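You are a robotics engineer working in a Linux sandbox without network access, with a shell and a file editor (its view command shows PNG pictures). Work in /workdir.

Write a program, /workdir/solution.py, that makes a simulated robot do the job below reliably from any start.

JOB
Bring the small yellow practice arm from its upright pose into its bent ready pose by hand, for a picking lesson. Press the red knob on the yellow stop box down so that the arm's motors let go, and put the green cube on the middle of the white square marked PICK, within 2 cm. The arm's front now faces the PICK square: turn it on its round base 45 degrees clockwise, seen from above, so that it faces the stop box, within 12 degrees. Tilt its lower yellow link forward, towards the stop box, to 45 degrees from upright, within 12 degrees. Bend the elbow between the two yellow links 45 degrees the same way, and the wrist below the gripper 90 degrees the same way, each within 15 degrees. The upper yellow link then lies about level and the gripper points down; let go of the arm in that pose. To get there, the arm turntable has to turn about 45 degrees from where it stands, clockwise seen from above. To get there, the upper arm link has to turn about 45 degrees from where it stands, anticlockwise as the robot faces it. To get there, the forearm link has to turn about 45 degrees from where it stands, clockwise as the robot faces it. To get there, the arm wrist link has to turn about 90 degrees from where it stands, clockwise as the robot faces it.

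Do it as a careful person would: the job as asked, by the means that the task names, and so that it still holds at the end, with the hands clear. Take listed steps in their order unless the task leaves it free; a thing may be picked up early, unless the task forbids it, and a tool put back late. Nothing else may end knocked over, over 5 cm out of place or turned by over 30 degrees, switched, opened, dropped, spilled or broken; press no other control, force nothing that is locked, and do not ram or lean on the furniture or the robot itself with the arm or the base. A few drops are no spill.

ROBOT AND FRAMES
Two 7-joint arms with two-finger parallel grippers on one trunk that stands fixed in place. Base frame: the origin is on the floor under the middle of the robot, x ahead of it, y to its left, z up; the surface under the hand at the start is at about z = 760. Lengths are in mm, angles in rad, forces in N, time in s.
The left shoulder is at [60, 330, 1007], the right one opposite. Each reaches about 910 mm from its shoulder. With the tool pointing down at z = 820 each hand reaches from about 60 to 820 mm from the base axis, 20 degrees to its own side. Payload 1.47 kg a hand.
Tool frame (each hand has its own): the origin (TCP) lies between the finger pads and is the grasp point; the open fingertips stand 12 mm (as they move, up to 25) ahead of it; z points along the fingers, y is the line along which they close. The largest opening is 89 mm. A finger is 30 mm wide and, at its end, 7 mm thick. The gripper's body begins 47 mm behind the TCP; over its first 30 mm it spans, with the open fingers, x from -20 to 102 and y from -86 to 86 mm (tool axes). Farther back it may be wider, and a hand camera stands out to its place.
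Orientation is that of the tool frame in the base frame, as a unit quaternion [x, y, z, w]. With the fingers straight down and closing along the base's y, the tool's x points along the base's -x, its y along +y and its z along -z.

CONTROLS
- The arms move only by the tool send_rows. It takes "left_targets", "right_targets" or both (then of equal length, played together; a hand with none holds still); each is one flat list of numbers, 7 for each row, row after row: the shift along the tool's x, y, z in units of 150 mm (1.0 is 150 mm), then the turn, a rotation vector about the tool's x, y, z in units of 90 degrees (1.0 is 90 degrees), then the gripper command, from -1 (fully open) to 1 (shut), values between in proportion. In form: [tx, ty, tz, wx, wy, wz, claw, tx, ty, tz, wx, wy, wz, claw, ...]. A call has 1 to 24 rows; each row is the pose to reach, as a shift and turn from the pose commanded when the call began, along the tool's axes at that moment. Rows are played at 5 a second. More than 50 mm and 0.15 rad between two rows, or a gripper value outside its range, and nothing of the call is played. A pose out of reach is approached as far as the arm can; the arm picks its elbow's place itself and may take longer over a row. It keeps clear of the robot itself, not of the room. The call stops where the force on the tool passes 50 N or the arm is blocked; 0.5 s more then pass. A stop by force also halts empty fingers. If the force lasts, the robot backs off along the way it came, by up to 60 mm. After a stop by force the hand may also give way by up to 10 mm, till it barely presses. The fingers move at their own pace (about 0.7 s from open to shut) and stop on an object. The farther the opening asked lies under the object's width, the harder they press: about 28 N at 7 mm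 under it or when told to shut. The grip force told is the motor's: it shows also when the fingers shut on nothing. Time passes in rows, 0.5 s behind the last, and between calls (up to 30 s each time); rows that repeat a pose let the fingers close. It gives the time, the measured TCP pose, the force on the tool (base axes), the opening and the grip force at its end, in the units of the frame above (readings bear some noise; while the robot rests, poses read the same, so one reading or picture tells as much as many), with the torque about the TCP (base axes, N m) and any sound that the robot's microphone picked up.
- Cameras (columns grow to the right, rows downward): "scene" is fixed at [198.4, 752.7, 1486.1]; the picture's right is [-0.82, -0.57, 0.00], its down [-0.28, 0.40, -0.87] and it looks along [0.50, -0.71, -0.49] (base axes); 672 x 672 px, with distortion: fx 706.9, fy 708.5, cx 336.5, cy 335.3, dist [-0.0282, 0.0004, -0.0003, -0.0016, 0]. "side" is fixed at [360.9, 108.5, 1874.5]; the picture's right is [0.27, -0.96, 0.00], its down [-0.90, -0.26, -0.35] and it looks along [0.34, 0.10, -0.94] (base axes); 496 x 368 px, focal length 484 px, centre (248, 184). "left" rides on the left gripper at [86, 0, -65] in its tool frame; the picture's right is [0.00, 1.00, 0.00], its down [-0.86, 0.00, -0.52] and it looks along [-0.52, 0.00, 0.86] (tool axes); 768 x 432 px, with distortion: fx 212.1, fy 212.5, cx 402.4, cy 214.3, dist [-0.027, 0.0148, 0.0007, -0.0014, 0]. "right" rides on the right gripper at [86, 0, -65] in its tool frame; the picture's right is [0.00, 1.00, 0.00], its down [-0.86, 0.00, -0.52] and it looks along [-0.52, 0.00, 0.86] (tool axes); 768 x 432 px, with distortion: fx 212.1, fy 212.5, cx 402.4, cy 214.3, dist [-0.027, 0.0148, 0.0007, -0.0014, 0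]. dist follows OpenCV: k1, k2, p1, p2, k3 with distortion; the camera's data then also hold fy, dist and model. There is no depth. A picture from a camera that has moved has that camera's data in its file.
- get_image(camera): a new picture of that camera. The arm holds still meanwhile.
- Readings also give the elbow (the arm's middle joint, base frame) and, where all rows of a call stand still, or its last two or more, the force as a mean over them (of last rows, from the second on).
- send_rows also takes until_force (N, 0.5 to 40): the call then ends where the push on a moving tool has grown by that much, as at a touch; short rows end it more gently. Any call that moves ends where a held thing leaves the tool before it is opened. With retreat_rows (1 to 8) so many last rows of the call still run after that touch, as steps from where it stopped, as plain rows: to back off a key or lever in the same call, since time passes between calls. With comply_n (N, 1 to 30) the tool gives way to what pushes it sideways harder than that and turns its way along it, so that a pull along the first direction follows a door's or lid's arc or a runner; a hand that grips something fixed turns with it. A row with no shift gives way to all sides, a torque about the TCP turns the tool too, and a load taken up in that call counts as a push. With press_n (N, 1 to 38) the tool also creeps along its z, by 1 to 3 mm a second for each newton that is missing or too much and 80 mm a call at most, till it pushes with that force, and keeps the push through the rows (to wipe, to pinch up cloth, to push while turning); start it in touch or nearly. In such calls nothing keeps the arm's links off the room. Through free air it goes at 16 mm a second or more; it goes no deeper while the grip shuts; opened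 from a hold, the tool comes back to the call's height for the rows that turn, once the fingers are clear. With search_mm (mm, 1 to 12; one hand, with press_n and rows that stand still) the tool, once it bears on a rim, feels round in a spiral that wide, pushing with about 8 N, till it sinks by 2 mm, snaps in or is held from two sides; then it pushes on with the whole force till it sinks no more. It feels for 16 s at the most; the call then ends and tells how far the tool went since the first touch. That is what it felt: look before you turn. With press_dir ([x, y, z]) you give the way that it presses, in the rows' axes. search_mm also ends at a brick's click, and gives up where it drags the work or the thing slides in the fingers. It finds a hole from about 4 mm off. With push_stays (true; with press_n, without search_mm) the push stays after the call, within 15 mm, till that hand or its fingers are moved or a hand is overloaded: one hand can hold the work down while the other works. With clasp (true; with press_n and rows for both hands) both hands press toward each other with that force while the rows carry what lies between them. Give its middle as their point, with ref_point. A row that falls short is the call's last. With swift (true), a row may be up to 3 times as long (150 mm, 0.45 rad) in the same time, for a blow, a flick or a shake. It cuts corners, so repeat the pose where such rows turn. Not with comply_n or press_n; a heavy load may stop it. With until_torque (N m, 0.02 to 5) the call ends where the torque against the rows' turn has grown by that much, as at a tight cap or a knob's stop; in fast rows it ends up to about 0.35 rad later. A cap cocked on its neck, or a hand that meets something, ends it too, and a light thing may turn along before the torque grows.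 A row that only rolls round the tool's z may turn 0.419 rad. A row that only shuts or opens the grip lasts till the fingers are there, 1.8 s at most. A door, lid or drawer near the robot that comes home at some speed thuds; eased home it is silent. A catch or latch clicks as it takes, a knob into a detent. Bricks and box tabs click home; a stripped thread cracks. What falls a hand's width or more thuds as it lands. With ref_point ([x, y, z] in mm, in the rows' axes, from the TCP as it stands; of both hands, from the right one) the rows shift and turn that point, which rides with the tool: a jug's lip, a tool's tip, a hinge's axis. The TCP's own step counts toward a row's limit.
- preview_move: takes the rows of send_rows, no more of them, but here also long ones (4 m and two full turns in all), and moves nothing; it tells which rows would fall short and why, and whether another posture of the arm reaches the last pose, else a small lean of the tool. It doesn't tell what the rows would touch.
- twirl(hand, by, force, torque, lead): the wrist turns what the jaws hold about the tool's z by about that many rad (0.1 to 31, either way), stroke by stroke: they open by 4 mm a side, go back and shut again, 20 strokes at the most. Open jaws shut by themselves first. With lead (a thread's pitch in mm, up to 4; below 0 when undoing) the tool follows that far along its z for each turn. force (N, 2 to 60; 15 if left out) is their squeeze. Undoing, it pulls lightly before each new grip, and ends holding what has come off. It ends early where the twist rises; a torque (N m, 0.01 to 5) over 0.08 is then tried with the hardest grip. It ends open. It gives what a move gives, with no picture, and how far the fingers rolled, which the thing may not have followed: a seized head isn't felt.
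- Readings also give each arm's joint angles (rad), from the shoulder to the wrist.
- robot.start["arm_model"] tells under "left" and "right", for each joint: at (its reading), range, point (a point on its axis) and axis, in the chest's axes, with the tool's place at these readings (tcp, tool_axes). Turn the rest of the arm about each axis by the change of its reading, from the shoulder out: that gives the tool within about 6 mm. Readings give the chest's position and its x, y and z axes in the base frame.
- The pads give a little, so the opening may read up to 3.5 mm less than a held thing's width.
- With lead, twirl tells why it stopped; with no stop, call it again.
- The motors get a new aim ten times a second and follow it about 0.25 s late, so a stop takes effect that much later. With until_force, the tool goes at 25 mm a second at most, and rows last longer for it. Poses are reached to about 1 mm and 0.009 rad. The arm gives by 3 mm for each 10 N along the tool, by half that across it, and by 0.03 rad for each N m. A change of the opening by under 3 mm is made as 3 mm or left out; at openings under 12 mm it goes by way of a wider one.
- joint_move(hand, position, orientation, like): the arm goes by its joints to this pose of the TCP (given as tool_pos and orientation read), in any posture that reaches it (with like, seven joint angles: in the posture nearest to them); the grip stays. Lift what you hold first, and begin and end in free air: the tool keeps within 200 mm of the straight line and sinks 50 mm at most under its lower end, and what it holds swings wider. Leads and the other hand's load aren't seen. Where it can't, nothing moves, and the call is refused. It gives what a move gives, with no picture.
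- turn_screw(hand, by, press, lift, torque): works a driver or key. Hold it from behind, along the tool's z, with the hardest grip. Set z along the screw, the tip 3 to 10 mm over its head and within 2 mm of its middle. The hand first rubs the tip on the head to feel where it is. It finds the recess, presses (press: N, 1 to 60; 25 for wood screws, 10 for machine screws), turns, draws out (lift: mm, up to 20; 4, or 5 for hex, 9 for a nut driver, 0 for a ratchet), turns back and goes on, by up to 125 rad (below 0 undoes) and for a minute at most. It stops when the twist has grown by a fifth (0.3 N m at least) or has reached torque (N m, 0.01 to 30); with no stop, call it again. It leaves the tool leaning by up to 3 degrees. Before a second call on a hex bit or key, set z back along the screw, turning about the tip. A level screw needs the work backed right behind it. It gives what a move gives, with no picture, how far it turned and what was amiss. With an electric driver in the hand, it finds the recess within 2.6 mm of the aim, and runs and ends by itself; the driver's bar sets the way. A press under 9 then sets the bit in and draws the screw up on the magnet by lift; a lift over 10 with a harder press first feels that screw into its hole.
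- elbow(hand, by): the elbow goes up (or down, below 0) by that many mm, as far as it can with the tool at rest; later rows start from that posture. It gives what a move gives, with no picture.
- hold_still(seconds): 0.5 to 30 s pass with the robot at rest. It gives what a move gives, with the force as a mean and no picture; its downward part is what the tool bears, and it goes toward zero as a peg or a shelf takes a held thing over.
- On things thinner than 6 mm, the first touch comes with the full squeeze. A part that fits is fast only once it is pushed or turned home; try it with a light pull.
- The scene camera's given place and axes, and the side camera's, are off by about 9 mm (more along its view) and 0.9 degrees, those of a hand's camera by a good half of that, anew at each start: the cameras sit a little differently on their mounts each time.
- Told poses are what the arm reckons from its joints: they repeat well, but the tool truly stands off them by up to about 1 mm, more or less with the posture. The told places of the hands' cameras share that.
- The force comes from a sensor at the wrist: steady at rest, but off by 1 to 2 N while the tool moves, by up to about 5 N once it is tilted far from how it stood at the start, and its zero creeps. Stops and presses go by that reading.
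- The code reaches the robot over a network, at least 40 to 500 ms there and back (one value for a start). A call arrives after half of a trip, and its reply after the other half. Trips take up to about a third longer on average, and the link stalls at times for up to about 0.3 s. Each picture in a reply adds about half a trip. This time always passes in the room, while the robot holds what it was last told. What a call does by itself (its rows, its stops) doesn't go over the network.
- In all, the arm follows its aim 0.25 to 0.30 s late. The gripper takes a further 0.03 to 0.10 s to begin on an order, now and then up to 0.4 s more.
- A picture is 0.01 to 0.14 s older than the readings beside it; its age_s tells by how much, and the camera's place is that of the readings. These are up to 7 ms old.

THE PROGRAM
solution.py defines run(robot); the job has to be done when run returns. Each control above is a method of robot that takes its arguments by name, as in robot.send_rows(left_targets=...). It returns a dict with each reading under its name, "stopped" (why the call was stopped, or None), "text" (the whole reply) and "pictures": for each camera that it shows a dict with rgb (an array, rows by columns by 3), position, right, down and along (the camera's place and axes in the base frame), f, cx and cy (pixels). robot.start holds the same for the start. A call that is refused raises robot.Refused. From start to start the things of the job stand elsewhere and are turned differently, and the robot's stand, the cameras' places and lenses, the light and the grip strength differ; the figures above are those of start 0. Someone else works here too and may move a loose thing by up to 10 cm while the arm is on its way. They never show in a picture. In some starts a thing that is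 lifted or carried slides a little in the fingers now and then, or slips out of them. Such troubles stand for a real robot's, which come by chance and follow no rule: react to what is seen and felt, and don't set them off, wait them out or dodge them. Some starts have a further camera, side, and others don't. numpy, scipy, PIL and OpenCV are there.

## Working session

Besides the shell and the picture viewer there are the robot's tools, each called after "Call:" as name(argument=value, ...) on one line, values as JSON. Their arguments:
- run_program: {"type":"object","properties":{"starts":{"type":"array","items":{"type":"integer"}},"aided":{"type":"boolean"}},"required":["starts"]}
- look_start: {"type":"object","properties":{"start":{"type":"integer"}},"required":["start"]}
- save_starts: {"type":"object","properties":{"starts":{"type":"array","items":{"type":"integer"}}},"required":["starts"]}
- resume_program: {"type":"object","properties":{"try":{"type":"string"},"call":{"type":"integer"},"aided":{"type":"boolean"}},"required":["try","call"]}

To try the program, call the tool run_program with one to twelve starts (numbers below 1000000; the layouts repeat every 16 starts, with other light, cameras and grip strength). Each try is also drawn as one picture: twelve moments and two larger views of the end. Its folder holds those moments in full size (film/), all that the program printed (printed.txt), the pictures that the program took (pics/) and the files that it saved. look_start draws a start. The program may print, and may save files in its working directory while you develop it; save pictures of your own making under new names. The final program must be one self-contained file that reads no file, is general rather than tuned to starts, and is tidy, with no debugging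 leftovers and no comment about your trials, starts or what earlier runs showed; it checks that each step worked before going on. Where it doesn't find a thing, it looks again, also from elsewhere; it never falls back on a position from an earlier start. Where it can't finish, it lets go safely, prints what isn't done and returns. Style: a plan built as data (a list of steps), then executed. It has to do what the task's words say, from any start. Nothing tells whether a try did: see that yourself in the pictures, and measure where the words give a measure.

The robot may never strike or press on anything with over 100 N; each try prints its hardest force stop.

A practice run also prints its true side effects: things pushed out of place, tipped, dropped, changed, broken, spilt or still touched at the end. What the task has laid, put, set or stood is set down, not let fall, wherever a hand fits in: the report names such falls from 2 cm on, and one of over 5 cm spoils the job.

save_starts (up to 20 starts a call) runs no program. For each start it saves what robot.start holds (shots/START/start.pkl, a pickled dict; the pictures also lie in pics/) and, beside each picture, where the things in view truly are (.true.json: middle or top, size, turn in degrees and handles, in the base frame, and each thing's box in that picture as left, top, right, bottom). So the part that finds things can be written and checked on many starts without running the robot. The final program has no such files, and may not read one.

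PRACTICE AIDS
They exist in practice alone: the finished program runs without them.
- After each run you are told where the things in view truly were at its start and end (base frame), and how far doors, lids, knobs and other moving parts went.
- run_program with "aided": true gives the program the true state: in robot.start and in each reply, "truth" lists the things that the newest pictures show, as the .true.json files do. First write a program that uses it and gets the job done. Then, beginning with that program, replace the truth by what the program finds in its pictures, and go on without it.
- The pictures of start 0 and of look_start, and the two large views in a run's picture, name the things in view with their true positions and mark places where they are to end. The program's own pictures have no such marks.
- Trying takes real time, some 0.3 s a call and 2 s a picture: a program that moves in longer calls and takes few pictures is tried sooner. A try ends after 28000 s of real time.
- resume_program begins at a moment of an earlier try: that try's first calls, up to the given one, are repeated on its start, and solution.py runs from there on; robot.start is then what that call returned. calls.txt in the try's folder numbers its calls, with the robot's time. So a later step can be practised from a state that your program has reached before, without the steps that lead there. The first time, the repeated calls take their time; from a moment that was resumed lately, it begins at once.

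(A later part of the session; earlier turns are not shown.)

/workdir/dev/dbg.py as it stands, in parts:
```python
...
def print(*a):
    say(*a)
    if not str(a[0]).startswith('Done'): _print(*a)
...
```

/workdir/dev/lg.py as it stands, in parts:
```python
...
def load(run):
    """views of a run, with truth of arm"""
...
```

Call:
run_program(starts=[2011,3334,5122,7779,12045,20480,31343,47002,65543,88881,123460,654321])

```text
start 2011: the program ran to its end; ended at 228 s after 110 calls; force stops 0; side effects: none; picture: runs/023_start2011/film.png
truly, at the start (base frame, mm): emergency stop knob middle [640.0, 330.0, 836.0], slid to 0.0 (shut 0.0, open 7.0); test cube middle [538.0, -202.0, 772.0], turned 79.0 degrees; pick sticker top [670.0, 80.0, 760.0], turned -90.0 degrees; arm turntable middle [900.0, 80.0, 852.0], turned to 0.0 degrees (shut 0.0, open 90.0); upper arm link middle [900.0, 80.0, 964.0], turned to -0.0 degrees (shut 0.0, open 85.0); forearm link middle [900.0, 80.0, 1100.0], turned to -0.0 degrees (shut 0.0, open 120.0); arm wrist link middle [900.0, 80.0, 1190.0], turned to -0.0 degrees (shut 0.0, open 90.0)
truly, at the end (base frame, mm): emergency stop knob middle [640.0, 330.0, 829.0], slid to 7.0 (shut 0.0, open 7.0); test cube middle [672.0, 80.0, 772.0], turned 34.0 degrees; pick sticker top [670.0, 80.0, 760.0], turned -90.0 degrees; arm turntable middle [900.0, 80.0, 852.0], turned to -44.9 degrees (shut 0.0, open 90.0); upper arm link middle [854.0, 125.0, 936.0], turned to 46.9 degrees (shut 0.0, open 85.0); forearm link middle [769.0, 210.0, 977.0], turned to 43.2 degrees (shut 0.0, open 120.0); arm wrist link middle [730.0, 249.0, 943.0], turned to 89.6 degrees (shut 0.0, open 90.0); right gripper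 jaw middle [711.0, 230.0, 903.0], slid to 0.0 (shut 0.0, open 21.0); peg block middle [545.0, 170.0, 773.0], turned -90.0 degrees; brass peg middle [545.0, 220.0, 796.0], turned -90.0 degrees; left gripper jaw middle [749.0, 268.0, 903.0], slid to 0.0 (shut 0.0, open 21.0); test cube middle [555.0, -112.0, 772.0], turned -99.0 degrees; steel peg middle [540.0, 310.0, 790.0], turned -90.0 degrees; steel parts dish middle [758.0, 325.0, 777.0], turned -90.0 degrees; test cube middle [555.0, -256.0, 772.0], turned -71.0 degrees; cross screwdriver middle [575.0, -472.0, 775.0], turned -86.0 degrees
truly, parts that move: emergency stop knob slides from 0 (shut) to 7 (open) mm: 0 at the start, 0 to 7 on the way, 7 at the end; arm turntable turns from 0 (shut) to 90 (open) degrees: 0 at the start, -45 to 0.2 on the way, -44.9 at the end; upper arm link turns from 0 (shut) to 85 (open) degrees: -0 at the start, -0.1 to 47.4 on the way, 46.9 at the end; forearm link turns from 0 (shut) to 120 (open) degrees: -0 at the start, -0 to 43.8 on the way, 43.2 at the end; arm wrist link turns from 0 (shut) to 90 (open) degrees: -0 at the start, -0 to 89.6 on the way, 89.6 at the end; free key slides from 0 (shut) to 1 (open) mm: -0 at the start, -0 to -0 on the way, -0 at the end; open key slides from 0 (shut) to 1 (open) mm: -0 at the start, -0 to -0 on the way, -0 at the end; speed key slides from 0 (shut) to 1 (open) mm: -0 at the start, -0 to -0 on the way, -0 at the end

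start 3334: the program ran to its end; ended at 224 s after 109 calls; force stops 0; side effects: none; picture: runs/023_start3334/film.png
truly, at the start (base frame, mm): emergency stop knob middle [640.0, 380.0, 836.0], slid to 0.0 (shut 0.0, open 7.0); test cube middle [510.0, -132.0, 772.0], turned 109.0 degrees; pick sticker top [670.0, 130.0, 760.0], turned -90.0 degrees; arm turntable middle [900.0, 130.0, 852.0], turned to 0.0 degrees (shut 0.0, open 90.0); upper arm link middle [900.0, 130.0, 964.0], turned to -0.0 degrees (shut 0.0, open 85.0); forearm link middle [900.0, 130.0, 1100.0], turned to -0.0 degrees (shut 0.0, open 120.0); arm wrist link middle [900.0, 130.0, 1190.0], turned to -0.0 degrees (shut 0.0, open 90.0)
truly, at the end (base frame, mm): emergency stop knob middle [640.0, 380.0, 829.0], slid to 7.0 (shut 0.0, open 7.0); test cube middle [670.0, 128.0, 772.0], turned 162.0 degrees; pick sticker top [670.0, 130.0, 760.0], turned -90.0 degrees; arm turntable middle [900.0, 130.0, 852.0], turned to -44.3 degrees (shut 0.0, open 90.0); upper arm link middle [854.0, 175.0, 936.0], turned to 46.7 degrees (shut 0.0, open 85.0); forearm link middle [768.0, 259.0, 978.0], turned to 43.5 degrees (shut 0.0, open 120.0); arm wrist link middle [729.0, 297.0, 943.0], turned to 89.4 degrees (shut 0.0, open 90.0); right gripper jaw middle [710.0, 278.0, 904.0], slid to 0.0 (shut 0.0, open 21.0); peg block middle [545.0, 220.0, 773.0], turned -90.0 degrees; brass peg middle [545.0, 270.0, 796.0], turned -90.0 degrees; test cube middle [555.0, -43.0, 772.0], turned -99.0 degrees; left gripper jaw middle [747.0, 316.0, 904.0], slid to 0.0 (shut 0.0, open 21.0); steel peg middle [540.0, 360.0, 790.0], turned -90.0 degrees; test cube middle [555.0, -187.0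, 772.0], turned -71.0 degrees; free key middle [588.0, -831.0, 789.0], slid to -0.0 (shut 0.0, open 1.0); open key middle [587.0, -845.0, 789.0], slid to -0.0 (shut 0.0, open 1.0)
truly, parts that move: emergency stop knob slides from 0 (shut) to 7 (open) mm: 0 at the start, 0 to 7 on the way, 7 at the end; arm turntable turns from 0 (shut) to 90 (open) degrees: 0 at the start, -44.5 to 0.3 on the way, -44.3 at the end; upper arm link turns from 0 (shut) to 85 (open) degrees: -0 at the start, -0.3 to 46.9 on the way, 46.7 at the end; forearm link turns from 0 (shut) to 120 (open) degrees: -0 at the start, -0 to 44.2 on the way, 43.5 at the end; arm wrist link turns from 0 (shut) to 90 (open) degrees: -0 at the start, -0 to 89.4 on the way, 89.4 at the end; open key slides from 0 (shut) to 1 (open) mm: -0 at the start, -0 to -0 on the way, -0 at the end; speed key slides from 0 (shut) to 1 (open) mm: -0 at the start, -0 to -0 on the way, -0 at the end; wrist minus key slides from 0 (shut) to 1 (open) mm: -0 at the start, -0 to -0 on the way, -0 at the end

start 5122: the program ran to its end; ended at 230 s after 111 calls; force stops 0; side effects: none; picture: runs/023_start5122/film.png
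truly, at the start (base frame, mm): emergency stop knob middle [640.0, 380.0, 836.0], slid to 0.0 (shut 0.0, open 7.0); test cube middle [587.0, -179.0, 772.0], turned -1.0 degrees; pick sticker top [670.0, 130.0, 760.0], turned -90.0 degrees; arm turntable middle [900.0, 130.0, 852.0], turned to 0.0 degrees (shut 0.0, open 90.0); upper arm link middle [900.0, 130.0, 964.0], turned to -0.0 degrees (shut 0.0, open 85.0); forearm link middle [900.0, 130.0, 1100.0], turned to -0.0 degrees (shut 0.0, open 120.0); arm wrist link middle [900.0, 130.0, 1190.0], turned to -0.0 degrees (shut 0.0, open 90.0)
truly, at the end (base frame, mm): emergency stop knob middle [640.0, 380.0, 829.0], slid to 7.0 (shut 0.0, open 7.0); test cube middle [670.0, 129.0, 772.0], turned 36.0 degrees; pick sticker top [670.0, 130.0, 760.0], turned -90.0 degrees; arm turntable middle [900.0, 130.0, 852.0], turned to -45.5 degrees (shut 0.0, open 90.0); upper arm link middle [855.0, 175.0, 937.0], turned to 46.1 degrees (shut 0.0, open 85.0); forearm link middle [772.0, 261.0, 977.0], turned to 45.4 degrees (shut 0.0, open 120.0); arm wrist link middle [733.0, 300.0, 941.0], turned to 88.7 degrees (shut 0.0, open 90.0); right gripper jaw middle [714.0, 281.0, 902.0], slid to 0.0 (shut 0.0, open 21.0); peg block middle [545.0, 220.0, 773.0], turned -90.0 degrees; brass peg middle [545.0, 270.0, 796.0], turned -90.0 degrees; left gripper jaw middle [753.0, 318.0, 902.0], slid to 0.0 (shut 0.0, open 21.0); steel peg middle [540.0, 360.0, 790.0], turned -90.0 degrees; test cube middle [555.0, -107.0, 772.0], turned -99.0 degrees; steel parts dish middle [758.0, 375.0, 777.0], turned -90.0 degrees; free key middle [588.0, -831.0, 789.0], slid to -0.0 (shut 0.0, open 1.0); open key middle [587.0, -845.0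, 789.0], slid to -0.0 (shut 0.0, open 1.0)
truly, parts that move: emergency stop knob slides from 0 (shut) to 7 (open) mm: 0 at the start, 0 to 7 on the way, 7 at the end; arm turntable turns from 0 (shut) to 90 (open) degrees: 0 at the start, -45.5 to 0.2 on the way, -45.5 at the end; upper arm link turns from 0 (shut) to 85 (open) degrees: -0 at the start, -0.1 to 46.2 on the way, 46.1 at the end; forearm link turns from 0 (shut) to 120 (open) degrees: -0 at the start, -0 to 45.7 on the way, 45.4 at the end; arm wrist link turns from 0 (shut) to 90 (open) degrees: -0 at the start, -0 to 88.7 on the way, 88.7 at the end; free key slides from 0 (shut) to 1 (open) mm: -0 at the start, -0 to -0 on the way, -0 at the end; speed key slides from 0 (shut) to 1 (open) mm: -0 at the start, -0 to -0 on the way, -0 at the end; wrist minus key slides from 0 (shut) to 1 (open) mm: -0 at the start, -0 to -0 on the way, -0 at the end

start 7779: the program ran to its end; ended at 218 s after 116 calls; force stops 0; side effects: none; picture: runs/023_start7779/film.png
truly, at the start (base frame, mm): emergency stop knob middle [640.0, 380.0, 836.0], slid to 0.0 (shut 0.0, open 7.0); test cube middle [607.0, -62.0, 772.0], turned 65.0 degrees; pick sticker top [670.0, 130.0, 760.0], turned -90.0 degrees; arm turntable middle [900.0, 130.0, 852.0], turned to 0.0 degrees (shut 0.0, open 90.0); upper arm link middle [900.0, 130.0, 964.0], turned to -0.0 degrees (shut 0.0, open 85.0); forearm link middle [900.0, 130.0, 1100.0], turned to -0.0 degrees (shut 0.0, open 120.0); arm wrist link middle [900.0, 130.0, 1190.0], turned to -0.0 degrees (shut 0.0, open 90.0)
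truly, at the end (base frame, mm): emergency stop knob middle [640.0, 380.0, 829.0], slid to 7.0 (shut 0.0, open 7.0); test cube middle [671.0, 132.0, 772.0], turned 127.0 degrees; pick sticker top [670.0, 130.0, 760.0], turned -90.0 degrees; arm turntable middle [900.0, 130.0, 852.0], turned to -45.6 degrees (shut 0.0, open 90.0); upper arm link middle [856.0, 175.0, 938.0], turned to 45.0 degrees (shut 0.0, open 85.0); forearm link middle [773.0, 259.0, 983.0], turned to 43.8 degrees (shut 0.0, open 120.0); arm wrist link middle [734.0, 299.0, 949.0], turned to 89.3 degrees (shut 0.0, open 90.0); right gripper jaw middle [714.0, 281.0, 910.0], slid to 0.0 (shut 0.0, open 21.0); peg block middle [545.0, 220.0, 773.0], turned -90.0 degrees; brass peg middle [545.0, 270.0, 796.0], turned -90.0 degrees; test cube middle [555.0, -35.0, 772.0], turned -99.0 degrees; left gripper jaw middle [752.0, 319.0, 910.0], slid to 0.0 (shut 0.0, open 21.0); steel peg middle [540.0, 360.0, 790.0], turned -90.0 degrees; test cube middle [555.0, -179.0, 772.0], turned -71.0 degrees; free key middle [588.0, -831.0, 789.0], slid to -0.0 (shut 0.0, open 1.0); steel parts dish middle [758.0, 375.0, 777.0], turned -90.0 degrees
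truly, parts that move: emergency stop knob slides from 0 (shut) to 7 (open) mm: 0 at the start, 0 to 7 on the way, 7 at the end; arm turntable turns from 0 (shut) to 90 (open) degrees: 0 at the start, -45.8 to 0.1 on the way, -45.6 at the end; upper arm link turns from 0 (shut) to 85 (open) degrees: -0 at the start, -0.1 to 45.6 on the way, 45 at the end; forearm link turns from 0 (shut) to 120 (open) degrees: -0 at the start, -0 to 44.5 on the way, 43.8 at the end; arm wrist link turns from 0 (shut) to 90 (open) degrees: -0 at the start, -0 to 89.3 on the way, 89.3 at the end; free key slides from 0 (shut) to 1 (open) mm: -0 at the start, -0 to -0 on the way, -0 at the end; open key slides from 0 (shut) to 1 (open) mm: -0 at the start, -0 to -0 on the way, -0 at the end; speed key slides from 0 (shut) to 1 (open) mm: -0 at the start, -0 to -0 on the way, -0 at the end

start 12045: the program ran to its end; ended at 225 s after 112 calls; force stops 0; side effects: none; picture: runs/023_start12045/film.png
truly, at the start (base frame, mm): emergency stop knob middle [640.0, 380.0, 836.0], slid to 0.0 (shut 0.0, open 7.0); test cube middle [509.0, -8.0, 772.0], turned -108.0 degrees; pick sticker top [670.0, 130.0, 760.0], turned -90.0 degrees; arm turntable middle [900.0, 130.0, 852.0], turned to 0.0 degrees (shut 0.0, open 90.0); upper arm link middle [900.0, 130.0, 964.0], turned to -0.0 degrees (shut 0.0, open 85.0); forearm link middle [900.0, 130.0, 1100.0], turned to -0.0 degrees (shut 0.0, open 120.0); arm wrist link middle [900.0, 130.0, 1190.0], turned to -0.0 degrees (shut 0.0, open 90.0)
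truly, at the end (base frame, mm): emergency stop knob middle [640.0, 380.0, 829.0], slid to 7.0 (shut 0.0, open 7.0); test cube middle [672.0, 131.0, 772.0], turned -109.0 degrees; pick sticker top [670.0, 130.0, 760.0], turned -90.0 degrees; arm turntable middle [900.0, 130.0, 852.0], turned to -45.8 degrees (shut 0.0, open 90.0); upper arm link middle [856.0, 175.0, 937.0], turned to 45.4 degrees (shut 0.0, open 85.0); forearm link middle [773.0, 260.0, 981.0], turned to 44.4 degrees (shut 0.0, open 120.0); arm wrist link middle [735.0, 300.0, 946.0], turned to 89.6 degrees (shut 0.0, open 90.0); right gripper jaw middle [715.0, 281.0, 907.0], slid to 0.0 (shut 0.0, open 21.0); test cube middle [555.0, 101.0, 772.0], turned -99.0 degrees; brass peg middle [545.0, 270.0, 796.0], turned -90.0 degrees; peg block middle [545.0, 220.0, 773.0], turned -90.0 degrees; left gripper jaw middle [754.0, 319.0, 907.0], slid to 0.0 (shut 0.0, open 21.0); test cube middle [555.0, -43.0, 772.0], turned -71.0 degrees; steel peg middle [540.0, 360.0, 790.0], turned -90.0 degrees; test cube middle [563.0, -115.0, 772.0], turned -57.0 degrees; steel parts dish middle [758.0, 375.0, 777.0], turned -90.0 degrees
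truly, parts that move: emergency stop knob slides from 0 (shut) to 7 (open) mm: 0 at the start, 0 to 7 on the way, 7 at the end; arm turntable turns from 0 (shut) to 90 (open) degrees: 0 at the start, -45.8 to 0 on the way, -45.8 at the end; upper arm link turns from 0 (shut) to 85 (open) degrees: -0 at the start, -0.2 to 45.7 on the way, 45.4 at the end; forearm link turns from 0 (shut) to 120 (open) degrees: -0 at the start, -0 to 45 on the way, 44.4 at the end; arm wrist link turns from 0 (shut) to 90 (open) degrees: -0 at the start, -0 to 89.6 on the way, 89.6 at the end; free key slides from 0 (shut) to 1 (open) mm: -0 at the start, -0 to -0 on the way, -0 at the end; open key slides from 0 (shut) to 1 (open) mm: -0 at the start, -0 to -0 on the way, -0 at the end; speed key slides from 0 (shut) to 1 (open) mm: -0 at the start, -0 to -0 on the way, -0 at the end

start 20480: the program ran to its end; ended at 247 s after 114 calls; force stops 0; side effects: none; picture: runs/023_start20480/film.png
truly, at the start (base frame, mm): emergency stop knob middle [640.0, 380.0, 836.0], slid to 0.0 (shut 0.0, open 7.0); test cube middle [606.0, -99.0, 772.0], turned -82.0 degrees; pick sticker top [670.0, 130.0, 760.0], turned -90.0 degrees; arm turntable middle [900.0, 130.0, 852.0], turned to 0.0 degrees (shut 0.0, open 90.0); upper arm link middle [900.0, 130.0, 964.0], turned to -0.0 degrees (shut 0.0, open 85.0); forearm link middle [900.0, 130.0, 1100.0], turned to -0.0 degrees (shut 0.0, open 120.0); arm wrist link middle [900.0, 130.0, 1190.0], turned to -0.0 degrees (shut 0.0, open 90.0)
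truly, at the end (base frame, mm): emergency stop knob middle [640.0, 380.0, 829.0], slid to 7.0 (shut 0.0, open 7.0); test cube middle [670.0, 127.0, 772.0], turned -53.0 degrees; pick sticker top [670.0, 130.0, 760.0], turned -90.0 degrees; arm turntable middle [900.0, 130.0, 852.0], turned to -44.2 degrees (shut 0.0, open 90.0); upper arm link middle [854.0, 174.0, 937.0], turned to 46.2 degrees (shut 0.0, open 85.0); forearm link middle [768.0, 258.0, 978.0], turned to 44.6 degrees (shut 0.0, open 120.0); arm wrist link middle [729.0, 296.0, 943.0], turned to 88.5 degrees (shut 0.0, open 90.0); right gripper jaw middle [710.0, 277.0, 903.0], slid to 0.0 (shut 0.0, open 21.0); peg block middle [545.0, 220.0, 773.0], turned -90.0 degrees; test cube middle [555.0, -17.0, 772.0], turned -99.0 degrees; brass peg middle [545.0, 270.0, 796.0], turned -90.0 degrees; left gripper jaw middle [747.0, 316.0, 903.0], slid to 0.0 (shut 0.0, open 21.0); steel peg middle [540.0, 360.0, 790.0], turned -90.0 degrees; test cube middle [555.0, -161.0, 772.0], turned -71.0 degrees; free key middle [588.0, -831.0, 789.0], slid to -0.0 (shut 0.0, open 1.0); open key middle [587.0, -845.0, 789.0], slid to -0.0 (shut 0.0, open 1.0)
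truly, parts that move: emergency stop knob slides from 0 (shut) to 7 (open) mm: 0 at the start, 0 to 7 on the way, 7 at the end; arm turntable turns from 0 (shut) to 90 (open) degrees: 0 at the start, -44.6 to 0.2 on the way, -44.2 at the end; upper arm link turns from 0 (shut) to 85 (open) degrees: -0 at the start, -0.2 to 46.4 on the way, 46.2 at the end; forearm link turns from 0 (shut) to 120 (open) degrees: -0 at the start, -0 to 44.8 on the way, 44.6 at the end; arm wrist link turns from 0 (shut) to 90 (open) degrees: -0 at the start, -0 to 88.5 on the way, 88.5 at the end; free key slides from 0 (shut) to 1 (open) mm: -0 at the start, -0 to -0 on the way, -0 at the end; open key slides from 0 (shut) to 1 (open) mm: -0 at the start, -0 to -0 on the way, -0 at the end; speed key slides from 0 (shut) to 1 (open) mm: -0 at the start, -0 to -0 on the way, -0 at the end

start 31343: the program ran to its end; ended at 248 s after 112 calls; force stops 0; side effects: none; picture: runs/023_start31343/film.png
truly, at the start (base frame, mm): emergency stop knob middle [640.0, 330.0, 836.0], slid to 0.0 (shut 0.0, open 7.0); test cube middle [615.0, -182.0, 772.0], turned 90.0 degrees; pick sticker top [670.0, 80.0, 760.0], turned -90.0 degrees; arm turntable middle [900.0, 80.0, 852.0], turned to 0.0 degrees (shut 0.0, open 90.0); upper arm link middle [900.0, 80.0, 964.0], turned to -0.0 degrees (shut 0.0, open 85.0); forearm link middle [900.0, 80.0, 1100.0], turned to -0.0 degrees (shut 0.0, open 120.0); arm wrist link middle [900.0, 80.0, 1190.0], turned to -0.0 degrees (shut 0.0, open 90.0)
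truly, at the end (base frame, mm): emergency stop knob middle [640.0, 330.0, 829.0], slid to 7.0 (shut 0.0, open 7.0); test cube middle [671.0, 77.0, 772.0], turned 124.0 degrees; pick sticker top [670.0, 80.0, 760.0], turned -90.0 degrees; arm turntable middle [900.0, 80.0, 852.0], turned to -45.6 degrees (shut 0.0, open 90.0); upper arm link middle [854.0, 126.0, 935.0], turned to 47.4 degrees (shut 0.0, open 85.0); forearm link middle [770.0, 213.0, 974.0], turned to 44.4 degrees (shut 0.0, open 120.0); arm wrist link middle [732.0, 251.0, 938.0], turned to 88.8 degrees (shut 0.0, open 90.0); right gripper jaw middle [713.0, 232.0, 898.0], slid to 0.0 (shut 0.0, open 21.0); peg block middle [545.0, 170.0, 773.0], turned -90.0 degrees; brass peg middle [545.0, 220.0, 796.0], turned -90.0 degrees; left gripper jaw middle [752.0, 270.0, 898.0], slid to 0.0 (shut 0.0, open 21.0); steel peg middle [540.0, 310.0, 790.0], turned -90.0 degrees; test cube middle [555.0, -140.0, 772.0], turned -99.0 degrees; steel parts dish middle [758.0, 325.0, 777.0], turned -90.0 degrees; cross screwdriver middle [575.0, -500.0, 775.0], turned -86.0 degrees; bench scale tare button middle [864.0, 260.0, 779.0], slid to -0.0 (shut 0.0, open 2.0)
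truly, parts that move: emergency stop knob slides from 0 (shut) to 7 (open) mm: 0 at the start, 0 to 7 on the way, 7 at the end; arm turntable turns from 0 (shut) to 90 (open) degrees: 0 at the start, -46 to 0.3 on the way, -45.6 at the end; upper arm link turns from 0 (shut) to 85 (open) degrees: -0 at the start, -0.2 to 47.9 on the way, 47.4 at the end; forearm link turns from 0 (shut) to 120 (open) degrees: -0 at the start, -0 to 44.7 on the way, 44.4 at the end; arm wrist link turns from 0 (shut) to 90 (open) degrees: -0 at the start, -0 to 88.8 on the way, 88.8 at the end; free key slides from 0 (shut) to 1 (open) mm: -0 at the start, -0 to -0 on the way, -0 at the end; open key slides from 0 (shut) to 1 (open) mm: -0 at the start, -0 to -0 on the way, -0 at the end; speed key slides from 0 (shut) to 1 (open) mm: -0 at the start, -0 to -0 on the way, -0 at the end

start 47002: the program ran to its end; ended at 210 s after 114 calls; force stops 0; side effects: none; picture: runs/023_start47002/film.png
truly, at the start (base frame, mm): emergency stop knob middle [640.0, 380.0, 836.0], slid to 0.0 (shut 0.0, open 7.0); test cube middle [626.0, -193.0, 772.0], turned 54.0 degrees; pick sticker top [670.0, 130.0, 760.0], turned -90.0 degrees; arm turntable middle [900.0, 130.0, 852.0], turned to 0.0 degrees (shut 0.0, open 90.0); upper arm link middle [900.0, 130.0, 964.0], turned to -0.0 degrees (shut 0.0, open 85.0); forearm link middle [900.0, 130.0, 1100.0], turned to -0.0 degrees (shut 0.0, open 120.0); arm wrist link middle [900.0, 130.0, 1190.0], turned to -0.0 degrees (shut 0.0, open 90.0)
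truly, at the end (base frame, mm): emergency stop knob middle [640.0, 380.0, 829.0], slid to 7.0 (shut 0.0, open 7.0); test cube middle [667.0, 130.0, 772.0], turned 37.0 degrees; pick sticker top [670.0, 130.0, 760.0], turned -90.0 degrees; arm turntable middle [900.0, 130.0, 852.0], turned to -45.7 degrees (shut 0.0, open 90.0); upper arm link middle [857.0, 174.0, 939.0], turned to 44.5 degrees (shut 0.0, open 85.0); forearm link middle [774.0, 259.0, 985.0], turned to 43.2 degrees (shut 0.0, open 120.0); arm wrist link middle [734.0, 300.0, 953.0], turned to 88.2 degrees (shut 0.0, open 90.0); right gripper jaw middle [713.0, 283.0, 914.0], slid to 0.0 (shut 0.0, open 21.0); peg block middle [545.0, 220.0, 773.0], turned -90.0 degrees; brass peg middle [545.0, 270.0, 796.0], turned -90.0 degrees; left gripper jaw middle [751.0, 321.0, 914.0], slid to 0.0 (shut 0.0, open 21.0); steel peg middle [540.0, 360.0, 790.0], turned -90.0 degrees; test cube middle [555.0, -116.0, 772.0], turned -99.0 degrees; steel parts dish middle [758.0, 375.0, 777.0], turned -90.0 degrees; free key middle [588.0, -831.0, 789.0], slid to -0.0 (shut 0.0, open 1.0); open key middle [587.0, -845.0, 789.0], slid to -0.0 (shut 0.0, open 1.0)
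truly, parts that move: emergency stop knob slides from 0 (shut) to 7 (open) mm: 0 at the start, 0 to 7 on the way, 7 at the end; arm turntable turns from 0 (shut) to 90 (open) degrees: 0 at the start, -45.7 to 0 on the way, -45.7 at the end; upper arm link turns from 0 (shut) to 85 (open) degrees: -0 at the start, -0 to 45 on the way, 44.5 at the end; forearm link turns from 0 (shut) to 120 (open) degrees: -0 at the start, -0 to 43.5 on the way, 43.2 at the end; arm wrist link turns from 0 (shut) to 90 (open) degrees: -0 at the start, -0 to 88.2 on the way, 88.2 at the end; wrist minus key slides from 0 (shut) to 1 (open) mm: -0 at the start, -0 to -0 on the way, -0 at the end; shoulder minus key slides from 0 (shut) to 1 (open) mm: -0 at the start, -0 to -0 on the way, -0 at the end; go key slides from 0 (shut) to 1 (open) mm: -0 at the start, -0 to -0 on the way, -0 at the end

start 65543: the program ran to its end; ended at 248 s after 113 calls; force stops 0; side effects: none; picture: runs/023_start65543/film.png
truly, at the start (base frame, mm): emergency stop knob middle [640.0, 230.0, 836.0], slid to 0.0 (shut 0.0, open 7.0); test cube middle [565.0, -322.0, 772.0], turned -100.0 degrees; pick sticker top [670.0, -20.0, 760.0], turned -90.0 degrees; arm turntable middle [900.0, -20.0, 852.0], turned to 0.0 degrees (shut 0.0, open 90.0); upper arm link middle [900.0, -20.0, 964.0], turned to -0.0 degrees (shut 0.0, open 85.0); forearm link middle [900.0, -20.0, 1100.0], turned to -0.0 degrees (shut 0.0, open 120.0); arm wrist link middle [900.0, -20.0, 1190.0], turned to -0.0 degrees (shut 0.0, open 90.0)
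truly, at the end (base frame, mm): emergency stop knob middle [640.0, 230.0, 829.0], slid to 7.0 (shut 0.0, open 7.0); test cube middle [669.0, -22.0, 772.0], turned -153.0 degrees; pick sticker top [670.0, -20.0, 760.0], turned -90.0 degrees; arm turntable middle [900.0, -20.0, 852.0], turned to -44.5 degrees (shut 0.0, open 90.0); upper arm link middle [854.0, 25.0, 936.0], turned to 46.4 degrees (shut 0.0, open 85.0); forearm link middle [769.0, 109.0, 980.0], turned to 42.8 degrees (shut 0.0, open 120.0); arm wrist link middle [729.0, 148.0, 946.0], turned to 88.1 degrees (shut 0.0, open 90.0); right gripper jaw middle [708.0, 130.0, 907.0], slid to 0.0 (shut 0.0, open 21.0); peg block middle [545.0, 70.0, 773.0], turned -90.0 degrees; brass peg middle [545.0, 120.0, 796.0], turned -90.0 degrees; left gripper jaw middle [746.0, 169.0, 907.0], slid to 0.0 (shut 0.0, open 21.0); steel peg middle [540.0, 210.0, 790.0], turned -90.0 degrees; test cube middle [555.0, -273.0, 772.0], turned -99.0 degrees; cross screwdriver middle [575.0, -633.0, 775.0], turned -86.0 degrees; test cube middle [563.0, -489.0, 772.0], turned -57.0 degrees; steel parts dish middle [758.0, 225.0, 777.0], turned -90.0 degrees
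truly, parts that move: emergency stop knob slides from 0 (shut) to 7 (open) mm: 0 at the start, 0 to 7 on the way, 7 at the end; arm turntable turns from 0 (shut) to 90 (open) degrees: 0 at the start, -44.8 to 0 on the way, -44.5 at the end; upper arm link turns from 0 (shut) to 85 (open) degrees: -0 at the start, -0.1 to 46.6 on the way, 46.4 at the end; forearm link turns from 0 (shut) to 120 (open) degrees: -0 at the start, -0 to 44.1 on the way, 42.8 at the end; arm wrist link turns from 0 (shut) to 90 (open) degrees: -0 at the start, -0 to 88.1 on the way, 88.1 at the end; bench scale tare button slides from 0 (shut) to 2 (open) mm: -0 at the start, -0 to -0 on the way, -0 at the end; left gripper jaw slides from 0 (shut) to 21 (open) mm: 0 at the start, 0 to 0 on the way, 0 at the end; right gripper jaw slides from 0 (shut) to 21 (open) mm: 0 at the start, 0 to 0 on the way, 0 at the end

start 88881: the program ran to its end; ended at 219 s after 118 calls; force stops 1, the hardest at 50 N; side effects: none; picture: runs/023_start88881/film.png
truly, at the start (base frame, mm): emergency stop knob middle [640.0, 330.0, 836.0], slid to 0.0 (shut 0.0, open 7.0); test cube middle [532.0, -60.0, 772.0], turned -154.0 degrees; pick sticker top [670.0, 80.0, 760.0], turned -90.0 degrees; arm turntable middle [900.0, 80.0, 852.0], turned to 0.0 degrees (shut 0.0, open 90.0); upper arm link middle [900.0, 80.0, 964.0], turned to -0.0 degrees (shut 0.0, open 85.0); forearm link middle [900.0, 80.0, 1100.0], turned to -0.0 degrees (shut 0.0, open 120.0); arm wrist link middle [900.0, 80.0, 1190.0], turned to -0.0 degrees (shut 0.0, open 90.0)
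truly, at the end (base frame, mm): emergency stop knob middle [640.0, 330.0, 829.0], slid to 7.0 (shut 0.0, open 7.0); test cube middle [672.0, 80.0, 772.0], turned -146.0 degrees; pick sticker top [670.0, 80.0, 760.0], turned -90.0 degrees; arm turntable middle [900.0, 80.0, 852.0], turned to -45.9 degrees (shut 0.0, open 90.0); upper arm link middle [855.0, 126.0, 935.0], turned to 47.2 degrees (shut 0.0, open 85.0); forearm link middle [771.0, 213.0, 977.0], turned to 43.0 degrees (shut 0.0, open 120.0); arm wrist link middle [732.0, 253.0, 942.0], turned to 88.6 degrees (shut 0.0, open 90.0); right gripper jaw middle [713.0, 235.0, 903.0], slid to 0.0 (shut 0.0, open 21.0); peg block middle [545.0, 170.0, 773.0], turned -90.0 degrees; brass peg middle [545.0, 220.0, 796.0], turned -90.0 degrees; test cube middle [469.0, -20.0, 772.0], turned -99.0 degrees; left gripper jaw middle [751.0, 272.0, 903.0], slid to 0.0 (shut 0.0, open 21.0); steel peg middle [540.0, 310.0, 790.0], turned -90.0 degrees; test cube middle [469.0, -164.0, 772.0], turned -71.0 degrees; steel parts dish middle [758.0, 325.0, 777.0], turned -90.0 degrees; test cube middle [477.0, -236.0, 772.0], turned -57.0 degrees
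truly, parts that move: emergency stop knob slides from 0 (shut) to 7 (open) mm: 0 at the start, 0 to 7 on the way, 7 at the end; arm turntable turns from 0 (shut) to 90 (open) degrees: 0 at the start, -45.9 to 0 on the way, -45.9 at the end; upper arm link turns from 0 (shut) to 85 (open) degrees: -0 at the start, -0.3 to 47.4 on the way, 47.2 at the end; forearm link turns from 0 (shut) to 120 (open) degrees: -0 at the start, -0 to 43.6 on the way, 43 at the end; arm wrist link turns from 0 (shut) to 90 (open) degrees: -0 at the start, -0 to 88.6 on the way, 88.6 at the end; free key slides from 0 (shut) to 1 (open) mm: -0 at the start, -0 to -0 on the way, -0 at the end; open key slides from 0 (shut) to 1 (open) mm: -0 at the start, -0 to -0 on the way, -0 at the end; speed key slides from 0 (shut) to 1 (open) mm: -0 at the start, -0 to -0 on the way, -0 at the end

start 123460: the program ran to its end; ended at 201 s after 108 calls; force stops 0; side effects: none; picture: runs/023_start123460/film.png
truly, at the start (base frame, mm): emergency stop knob middle [640.0, 230.0, 836.0], slid to 0.0 (shut 0.0, open 7.0); test cube middle [368.0, -192.0, 772.0], turned -85.0 degrees; pick sticker top [670.0, -20.0, 760.0], turned -90.0 degrees; arm turntable middle [900.0, -20.0, 852.0], turned to 0.0 degrees (shut 0.0, open 90.0); upper arm link middle [900.0, -20.0, 964.0], turned to -0.0 degrees (shut 0.0, open 85.0); forearm link middle [900.0, -20.0, 1100.0], turned to -0.0 degrees (shut 0.0, open 120.0); arm wrist link middle [900.0, -20.0, 1190.0], turned to -0.0 degrees (shut 0.0, open 90.0)
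truly, at the end (base frame, mm): emergency stop knob middle [640.0, 230.0, 829.0], slid to 7.0 (shut 0.0, open 7.0); test cube middle [669.0, -23.0, 772.0], turned -30.0 degrees; pick sticker top [670.0, -20.0, 760.0], turned -90.0 degrees; arm turntable middle [900.0, -20.0, 852.0], turned to -44.5 degrees (shut 0.0, open 90.0); upper arm link middle [854.0, 25.0, 937.0], turned to 46.2 degrees (shut 0.0, open 85.0); forearm link middle [769.0, 108.0, 978.0], turned to 44.7 degrees (shut 0.0, open 120.0); arm wrist link middle [730.0, 147.0, 942.0], turned to 88.7 degrees (shut 0.0, open 90.0); right gripper jaw middle [711.0, 128.0, 903.0], slid to 0.0 (shut 0.0, open 21.0); peg block middle [545.0, 70.0, 773.0], turned -90.0 degrees; brass peg middle [545.0, 120.0, 796.0], turned -90.0 degrees; left gripper jaw middle [748.0, 166.0, 903.0], slid to 0.0 (shut 0.0, open 21.0); steel peg middle [540.0, 210.0, 790.0], turned -90.0 degrees; test cube middle [360.0, -120.0, 772.0], turned -99.0 degrees; test cube middle [360.0, -264.0, 772.0], turned -71.0 degrees; cross screwdriver middle [380.0, -480.0, 775.0], turned -86.0 degrees; steel parts dish middle [758.0, 225.0, 777.0], turned -90.0 degrees
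truly, parts that move: emergency stop knob slides from 0 (shut) to 7 (open) mm: 0 at the start, 0 to 7 on the way, 7 at the end; arm turntable turns from 0 (shut) to 90 (open) degrees: 0 at the start, -44.9 to 0 on the way, -44.5 at the end; upper arm link turns from 0 (shut) to 85 (open) degrees: -0 at the start, -0.2 to 46.3 on the way, 46.2 at the end; forearm link turns from 0 (shut) to 120 (open) degrees: -0 at the start, -0 to 44.8 on the way, 44.7 at the end; arm wrist link turns from 0 (shut) to 90 (open) degrees: -0 at the start, -0 to 88.7 on the way, 88.7 at the end; bench scale tare button slides from 0 (shut) to 2 (open) mm: -0 at the start, -0 to -0 on the way, -0 at the end; left gripper jaw slides from 0 (shut) to 21 (open) mm: 0 at the start, 0 to 0 on the way, 0 at the end; right gripper jaw slides from 0 (shut) to 21 (open) mm: 0 at the start, 0 to 0 on the way, 0 at the end

start 654321: the program ran to its end; ended at 217 s after 110 calls; force stops 0; side effects: none; picture: runs/023_start654321/film.png
truly, at the start (base frame, mm): emergency stop knob middle [640.0, 330.0, 836.0], slid to 0.0 (shut 0.0, open 7.0); test cube middle [532.0, -60.0, 772.0], turned -154.0 degrees; pick sticker top [670.0, 80.0, 760.0], turned -90.0 degrees; arm turntable middle [900.0, 80.0, 852.0], turned to 0.0 degrees (shut 0.0, open 90.0); upper arm link middle [900.0, 80.0, 964.0], turned to -0.0 degrees (shut 0.0, open 85.0); forearm link middle [900.0, 80.0, 1100.0], turned to -0.0 degrees (shut 0.0, open 120.0); arm wrist link middle [900.0, 80.0, 1190.0], turned to -0.0 degrees (shut 0.0, open 90.0)
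truly, at the end (base frame, mm): emergency stop knob middle [640.0, 330.0, 829.0], slid to 7.0 (shut 0.0, open 7.0); test cube middle [671.0, 79.0, 772.0], turned -146.0 degrees; pick sticker top [670.0, 80.0, 760.0], turned -90.0 degrees; arm turntable middle [900.0, 80.0, 852.0], turned to -44.2 degrees (shut 0.0, open 90.0); upper arm link middle [856.0, 123.0, 939.0], turned to 44.3 degrees (shut 0.0, open 85.0); forearm link middle [771.0, 205.0, 984.0], turned to 44.3 degrees (shut 0.0, open 120.0); arm wrist link middle [731.0, 245.0, 951.0], turned to 88.6 degrees (shut 0.0, open 90.0); right gripper jaw middle [711.0, 227.0, 912.0], slid to 0.0 (shut 0.0, open 21.0); peg block middle [545.0, 170.0, 773.0], turned -90.0 degrees; test cube middle [469.0, -20.0, 772.0], turned -99.0 degrees; brass peg middle [545.0, 220.0, 796.0], turned -90.0 degrees; left gripper jaw middle [748.0, 265.0, 912.0], slid to 0.0 (shut 0.0, open 21.0); steel peg middle [540.0, 310.0, 790.0], turned -90.0 degrees; test cube middle [469.0, -164.0, 772.0], turned -71.0 degrees; test cube middle [477.0, -236.0, 772.0], turned -57.0 degrees; steel parts dish middle [758.0, 325.0, 777.0], turned -90.0 degrees
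truly, parts that move: emergency stop knob slides from 0 (shut) to 7 (open) mm: 0 at the start, 0 to 7 on the way, 7 at the end; arm turntable turns from 0 (shut) to 90 (open) degrees: 0 at the start, -44.5 to 0.2 on the way, -44.2 at the end; upper arm link turns from 0 (shut) to 85 (open) degrees: -0 at the start, -0.1 to 44.3 on the way, 44.3 at the end; forearm link turns from 0 (shut) to 120 (open) degrees: -0 at the start, -0 to 44.3 on the way, 44.3 at the end; arm wrist link turns from 0 (shut) to 90 (open) degrees: -0 at the start, -0 to 88.6 on the way, 88.6 at the end; bench scale tare button slides from 0 (shut) to 2 (open) mm: -0 at the start, -0 to -0 on the way, -0 at the end; left gripper jaw slides from 0 (shut) to 21 (open) mm: 0 at the start, 0 to 0 on the way, 0 at the end; right gripper jaw slides from 0 (shut) to 21 (open) mm: 0 at the start, 0 to 0 on the way, 0 at the end
```

```bash
cd /workdir; grep -B12 -A6 "passed its limit" runs/023_start88881/log.txt | cut -c1-190; for d in runs/023_*; do echo -n "$d "; grep "FIT cube" $d/log.txt | awk '{gsub(/[\[\]]/,""); printf "(%s,%s) ",$4,$5}'; echo; done; python3 - <<'E'
import pickle,glob,collections
c=collections.Counter()
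for f in glob.glob('/workdir/runs/0[12][3458]_*/log.pkl'):
    d=pickle.load(open(f,'rb'))
    for m in d['moves']:
        for l in m['r']['text'].split('\n'):
            if not l.startswith(('time_s','left_','right_','chest','truth','left joints','right joints','stops so')):
                import re;c[re.sub(r'[-\d.]+','#',l)[:150]]+=1
for k,v in c.most_common(20):print(v,k)
E
```

```text
  #6 joint 0 l t=12.8 p=536,485,1117 F=-0,-0,0 w=88.9 q=-0.3,-0.2,-0.0,1.9,-0.0,1.1,0.0 e=54,329,1305  
  #7 send_ 7 l t=14.8 p=633,322,965 F=0,0,-0 w=88.9 q=-0.1,0.4,0.1,1.6,-0.1,1.2,0.0 e=210,339,1264  
  #8 look left [] []
    FIT knob_shape 1 [641.5 330. ] 815
  #9 send_ 1 l t=16.7 p=632,322,964 F=0,-0,-0 w=0.0 q=-0.1,0.4,0.1,1.6,-0.1,1.2,0.0 e=210,339,1264  
  #10 send_ 2 l t=17.8 p=641,330,904 F=-0,-0,-0 w=0.0 q=-0.1,0.4,0.1,1.7,-0.1,1.1,0.0 e=230,342,1251  
  #11 send_ 5 l t=19.4 p=642,330,882 F=0,-0,0 w=0.0 q=-0.1,0.5,0.1,1.7,-0.1,1.0,0.0 e=236,342,1247  
  #12 send_14 l t=21.6 p=642,330,875 F=-0,-0,1 w=0.0 q=-0.1,0.5,0.1,1.7,-0.1,1.0,0.0 e=238,342,1245 stopped in row 8 (left hand): the force on the tool changed by as much 
  #13 send_ 7 l t=23.7 p=642,330,875 F=-3,0,6 w=0.0 q=-0.1,0.5,0.1,1.7,-0.1,1.0,0.0 e=238,342,1245  
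  #14 send_ 2 l t=24.7 p=642,330,875 F=-4,0,8 w=0.0 q=-0.1,0.5,0.1,1.7,-0.1,1.0,0.0 e=238,342,1245  
  #15 send_ 2 l t=25.8 p=642,330,875 F=-3,-0,9 w=0.0 q=-0.1,0.5,0.1,1.7,-0.1,1.0,0.0 e=238,342,1245  
  #16 send_ 2 l t=26.9 p=642,330,875 F=-3,-0,9 w=0.0 q=-0.1,0.5,0.1,1.7,-0.1,1.0,0.0 e=238,343,1245  
  #17 send_ 2 l t=28.1 p=641,330,868 F=0,0,0 w=0.0 q=-0.1,0.5,0.1,1.7,-0.1,1.0,0.0 e=240,343,1244 stopped in row 2 (left hand): the force on the tool passed its limit a 
  #18 send_ 2 l t=29.2 p=642,329,882 F=0,0,-0 w=0.0 q=-0.1,0.5,0.1,1.7,-0.1,1.0,0.0 e=236,342,1247  
  #19 send_ 1 l t=30.1 p=642,329,882 F=-0,0,-0 w=0.0 q=-0.1,0.5,0.1,1.7,-0.1,1.0,0.0 e=236,342,1247  
  #20 send_14 l t=33.1 p=642,329,869 F=-0,-0,0 w=0.0 q=-0.1,0.5,0.1,1.7,-0.1,1.0,0.0 e=240,342,1244 stopped in row 12 (left hand): the force on the tool changed by as muc 
  #21 send_ 3 l t=34.4 p=640,331,963 F=0,-0,0 w=0.0 q=-0.1,0.4,0.1,1.6,-0.0,1.2,0.0 e=216,340,1260  
  #22 send_ 1 l t=35.9 p=640,331,964 F=0,0,-0 w=88.9 q=-0.1,0.4,0.1,1.6,-0.0,1.2,0.0 e=216,340,1260  
Done: press the stop knob.
runs/023_start12045 (512.,-8.) (512.,-7.5) (675.6,132.) (677.9,134.8) 
runs/023_start123460 (369.2,-194.) (368.8,-194.) (670.,-23.5) (671.2,-19.2) 
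runs/023_start2011 (538.5,-201.8) (537.5,-202.8) (672.5,81.1) (672.5,81.1) 
runs/023_start20480 (607.,-98.2) (606.5,-98.8) (670.6,128.2) (668.1,127.7) 
runs/023_start31343 (615.5,-180.5) (617.,-182.) (670.6,78.7) (674.6,76.7) 
runs/023_start3334 (509.2,-133.5) (509.,-132.5) (670.1,125.8) (669.8,129.8) 
runs/023_start47002 (629.,-192.5) (628.,-191.5) (669.3,131.5) (665.1,131.) 
runs/023_start5122 (588.5,-177.) (589.5,-177.5) (670.6,132.3) (671.8,132.) 
runs/023_start654321 (532.2,-61.) (532.8,-61.2) (671.7,77.9) (673.7,78.4) 
runs/023_start65543 (565.5,-321.2) (565.5,-319.2) (670.1,-20.3) (667.6,-18.8) 
runs/023_start7779 (607.,-62.) (606.,-62.) (671.8,131.7) (672.8,135.) 
runs/023_start88881 (532.5,-60.) (532.5,-60.2) (672.8,80.6) (672.3,83.6) 
96 stopped in row # (left hand): the force on the tool changed by as much as was asked; the commanded pose now lies on the row's line, as far along as th
31 stopped in row # (right hand): the force on the tool changed by as much as was asked; the commanded pose now lies on the row's line, as far along as t
2 stopped in row # (left hand): the force on the tool passed its limit at # N (the readings are from after the stop); the commanded pose is now the meas
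2 left hand out of reach, approached as far as the arm can: row # (row #: the arm is stretched; short by # mm and # rad)
```

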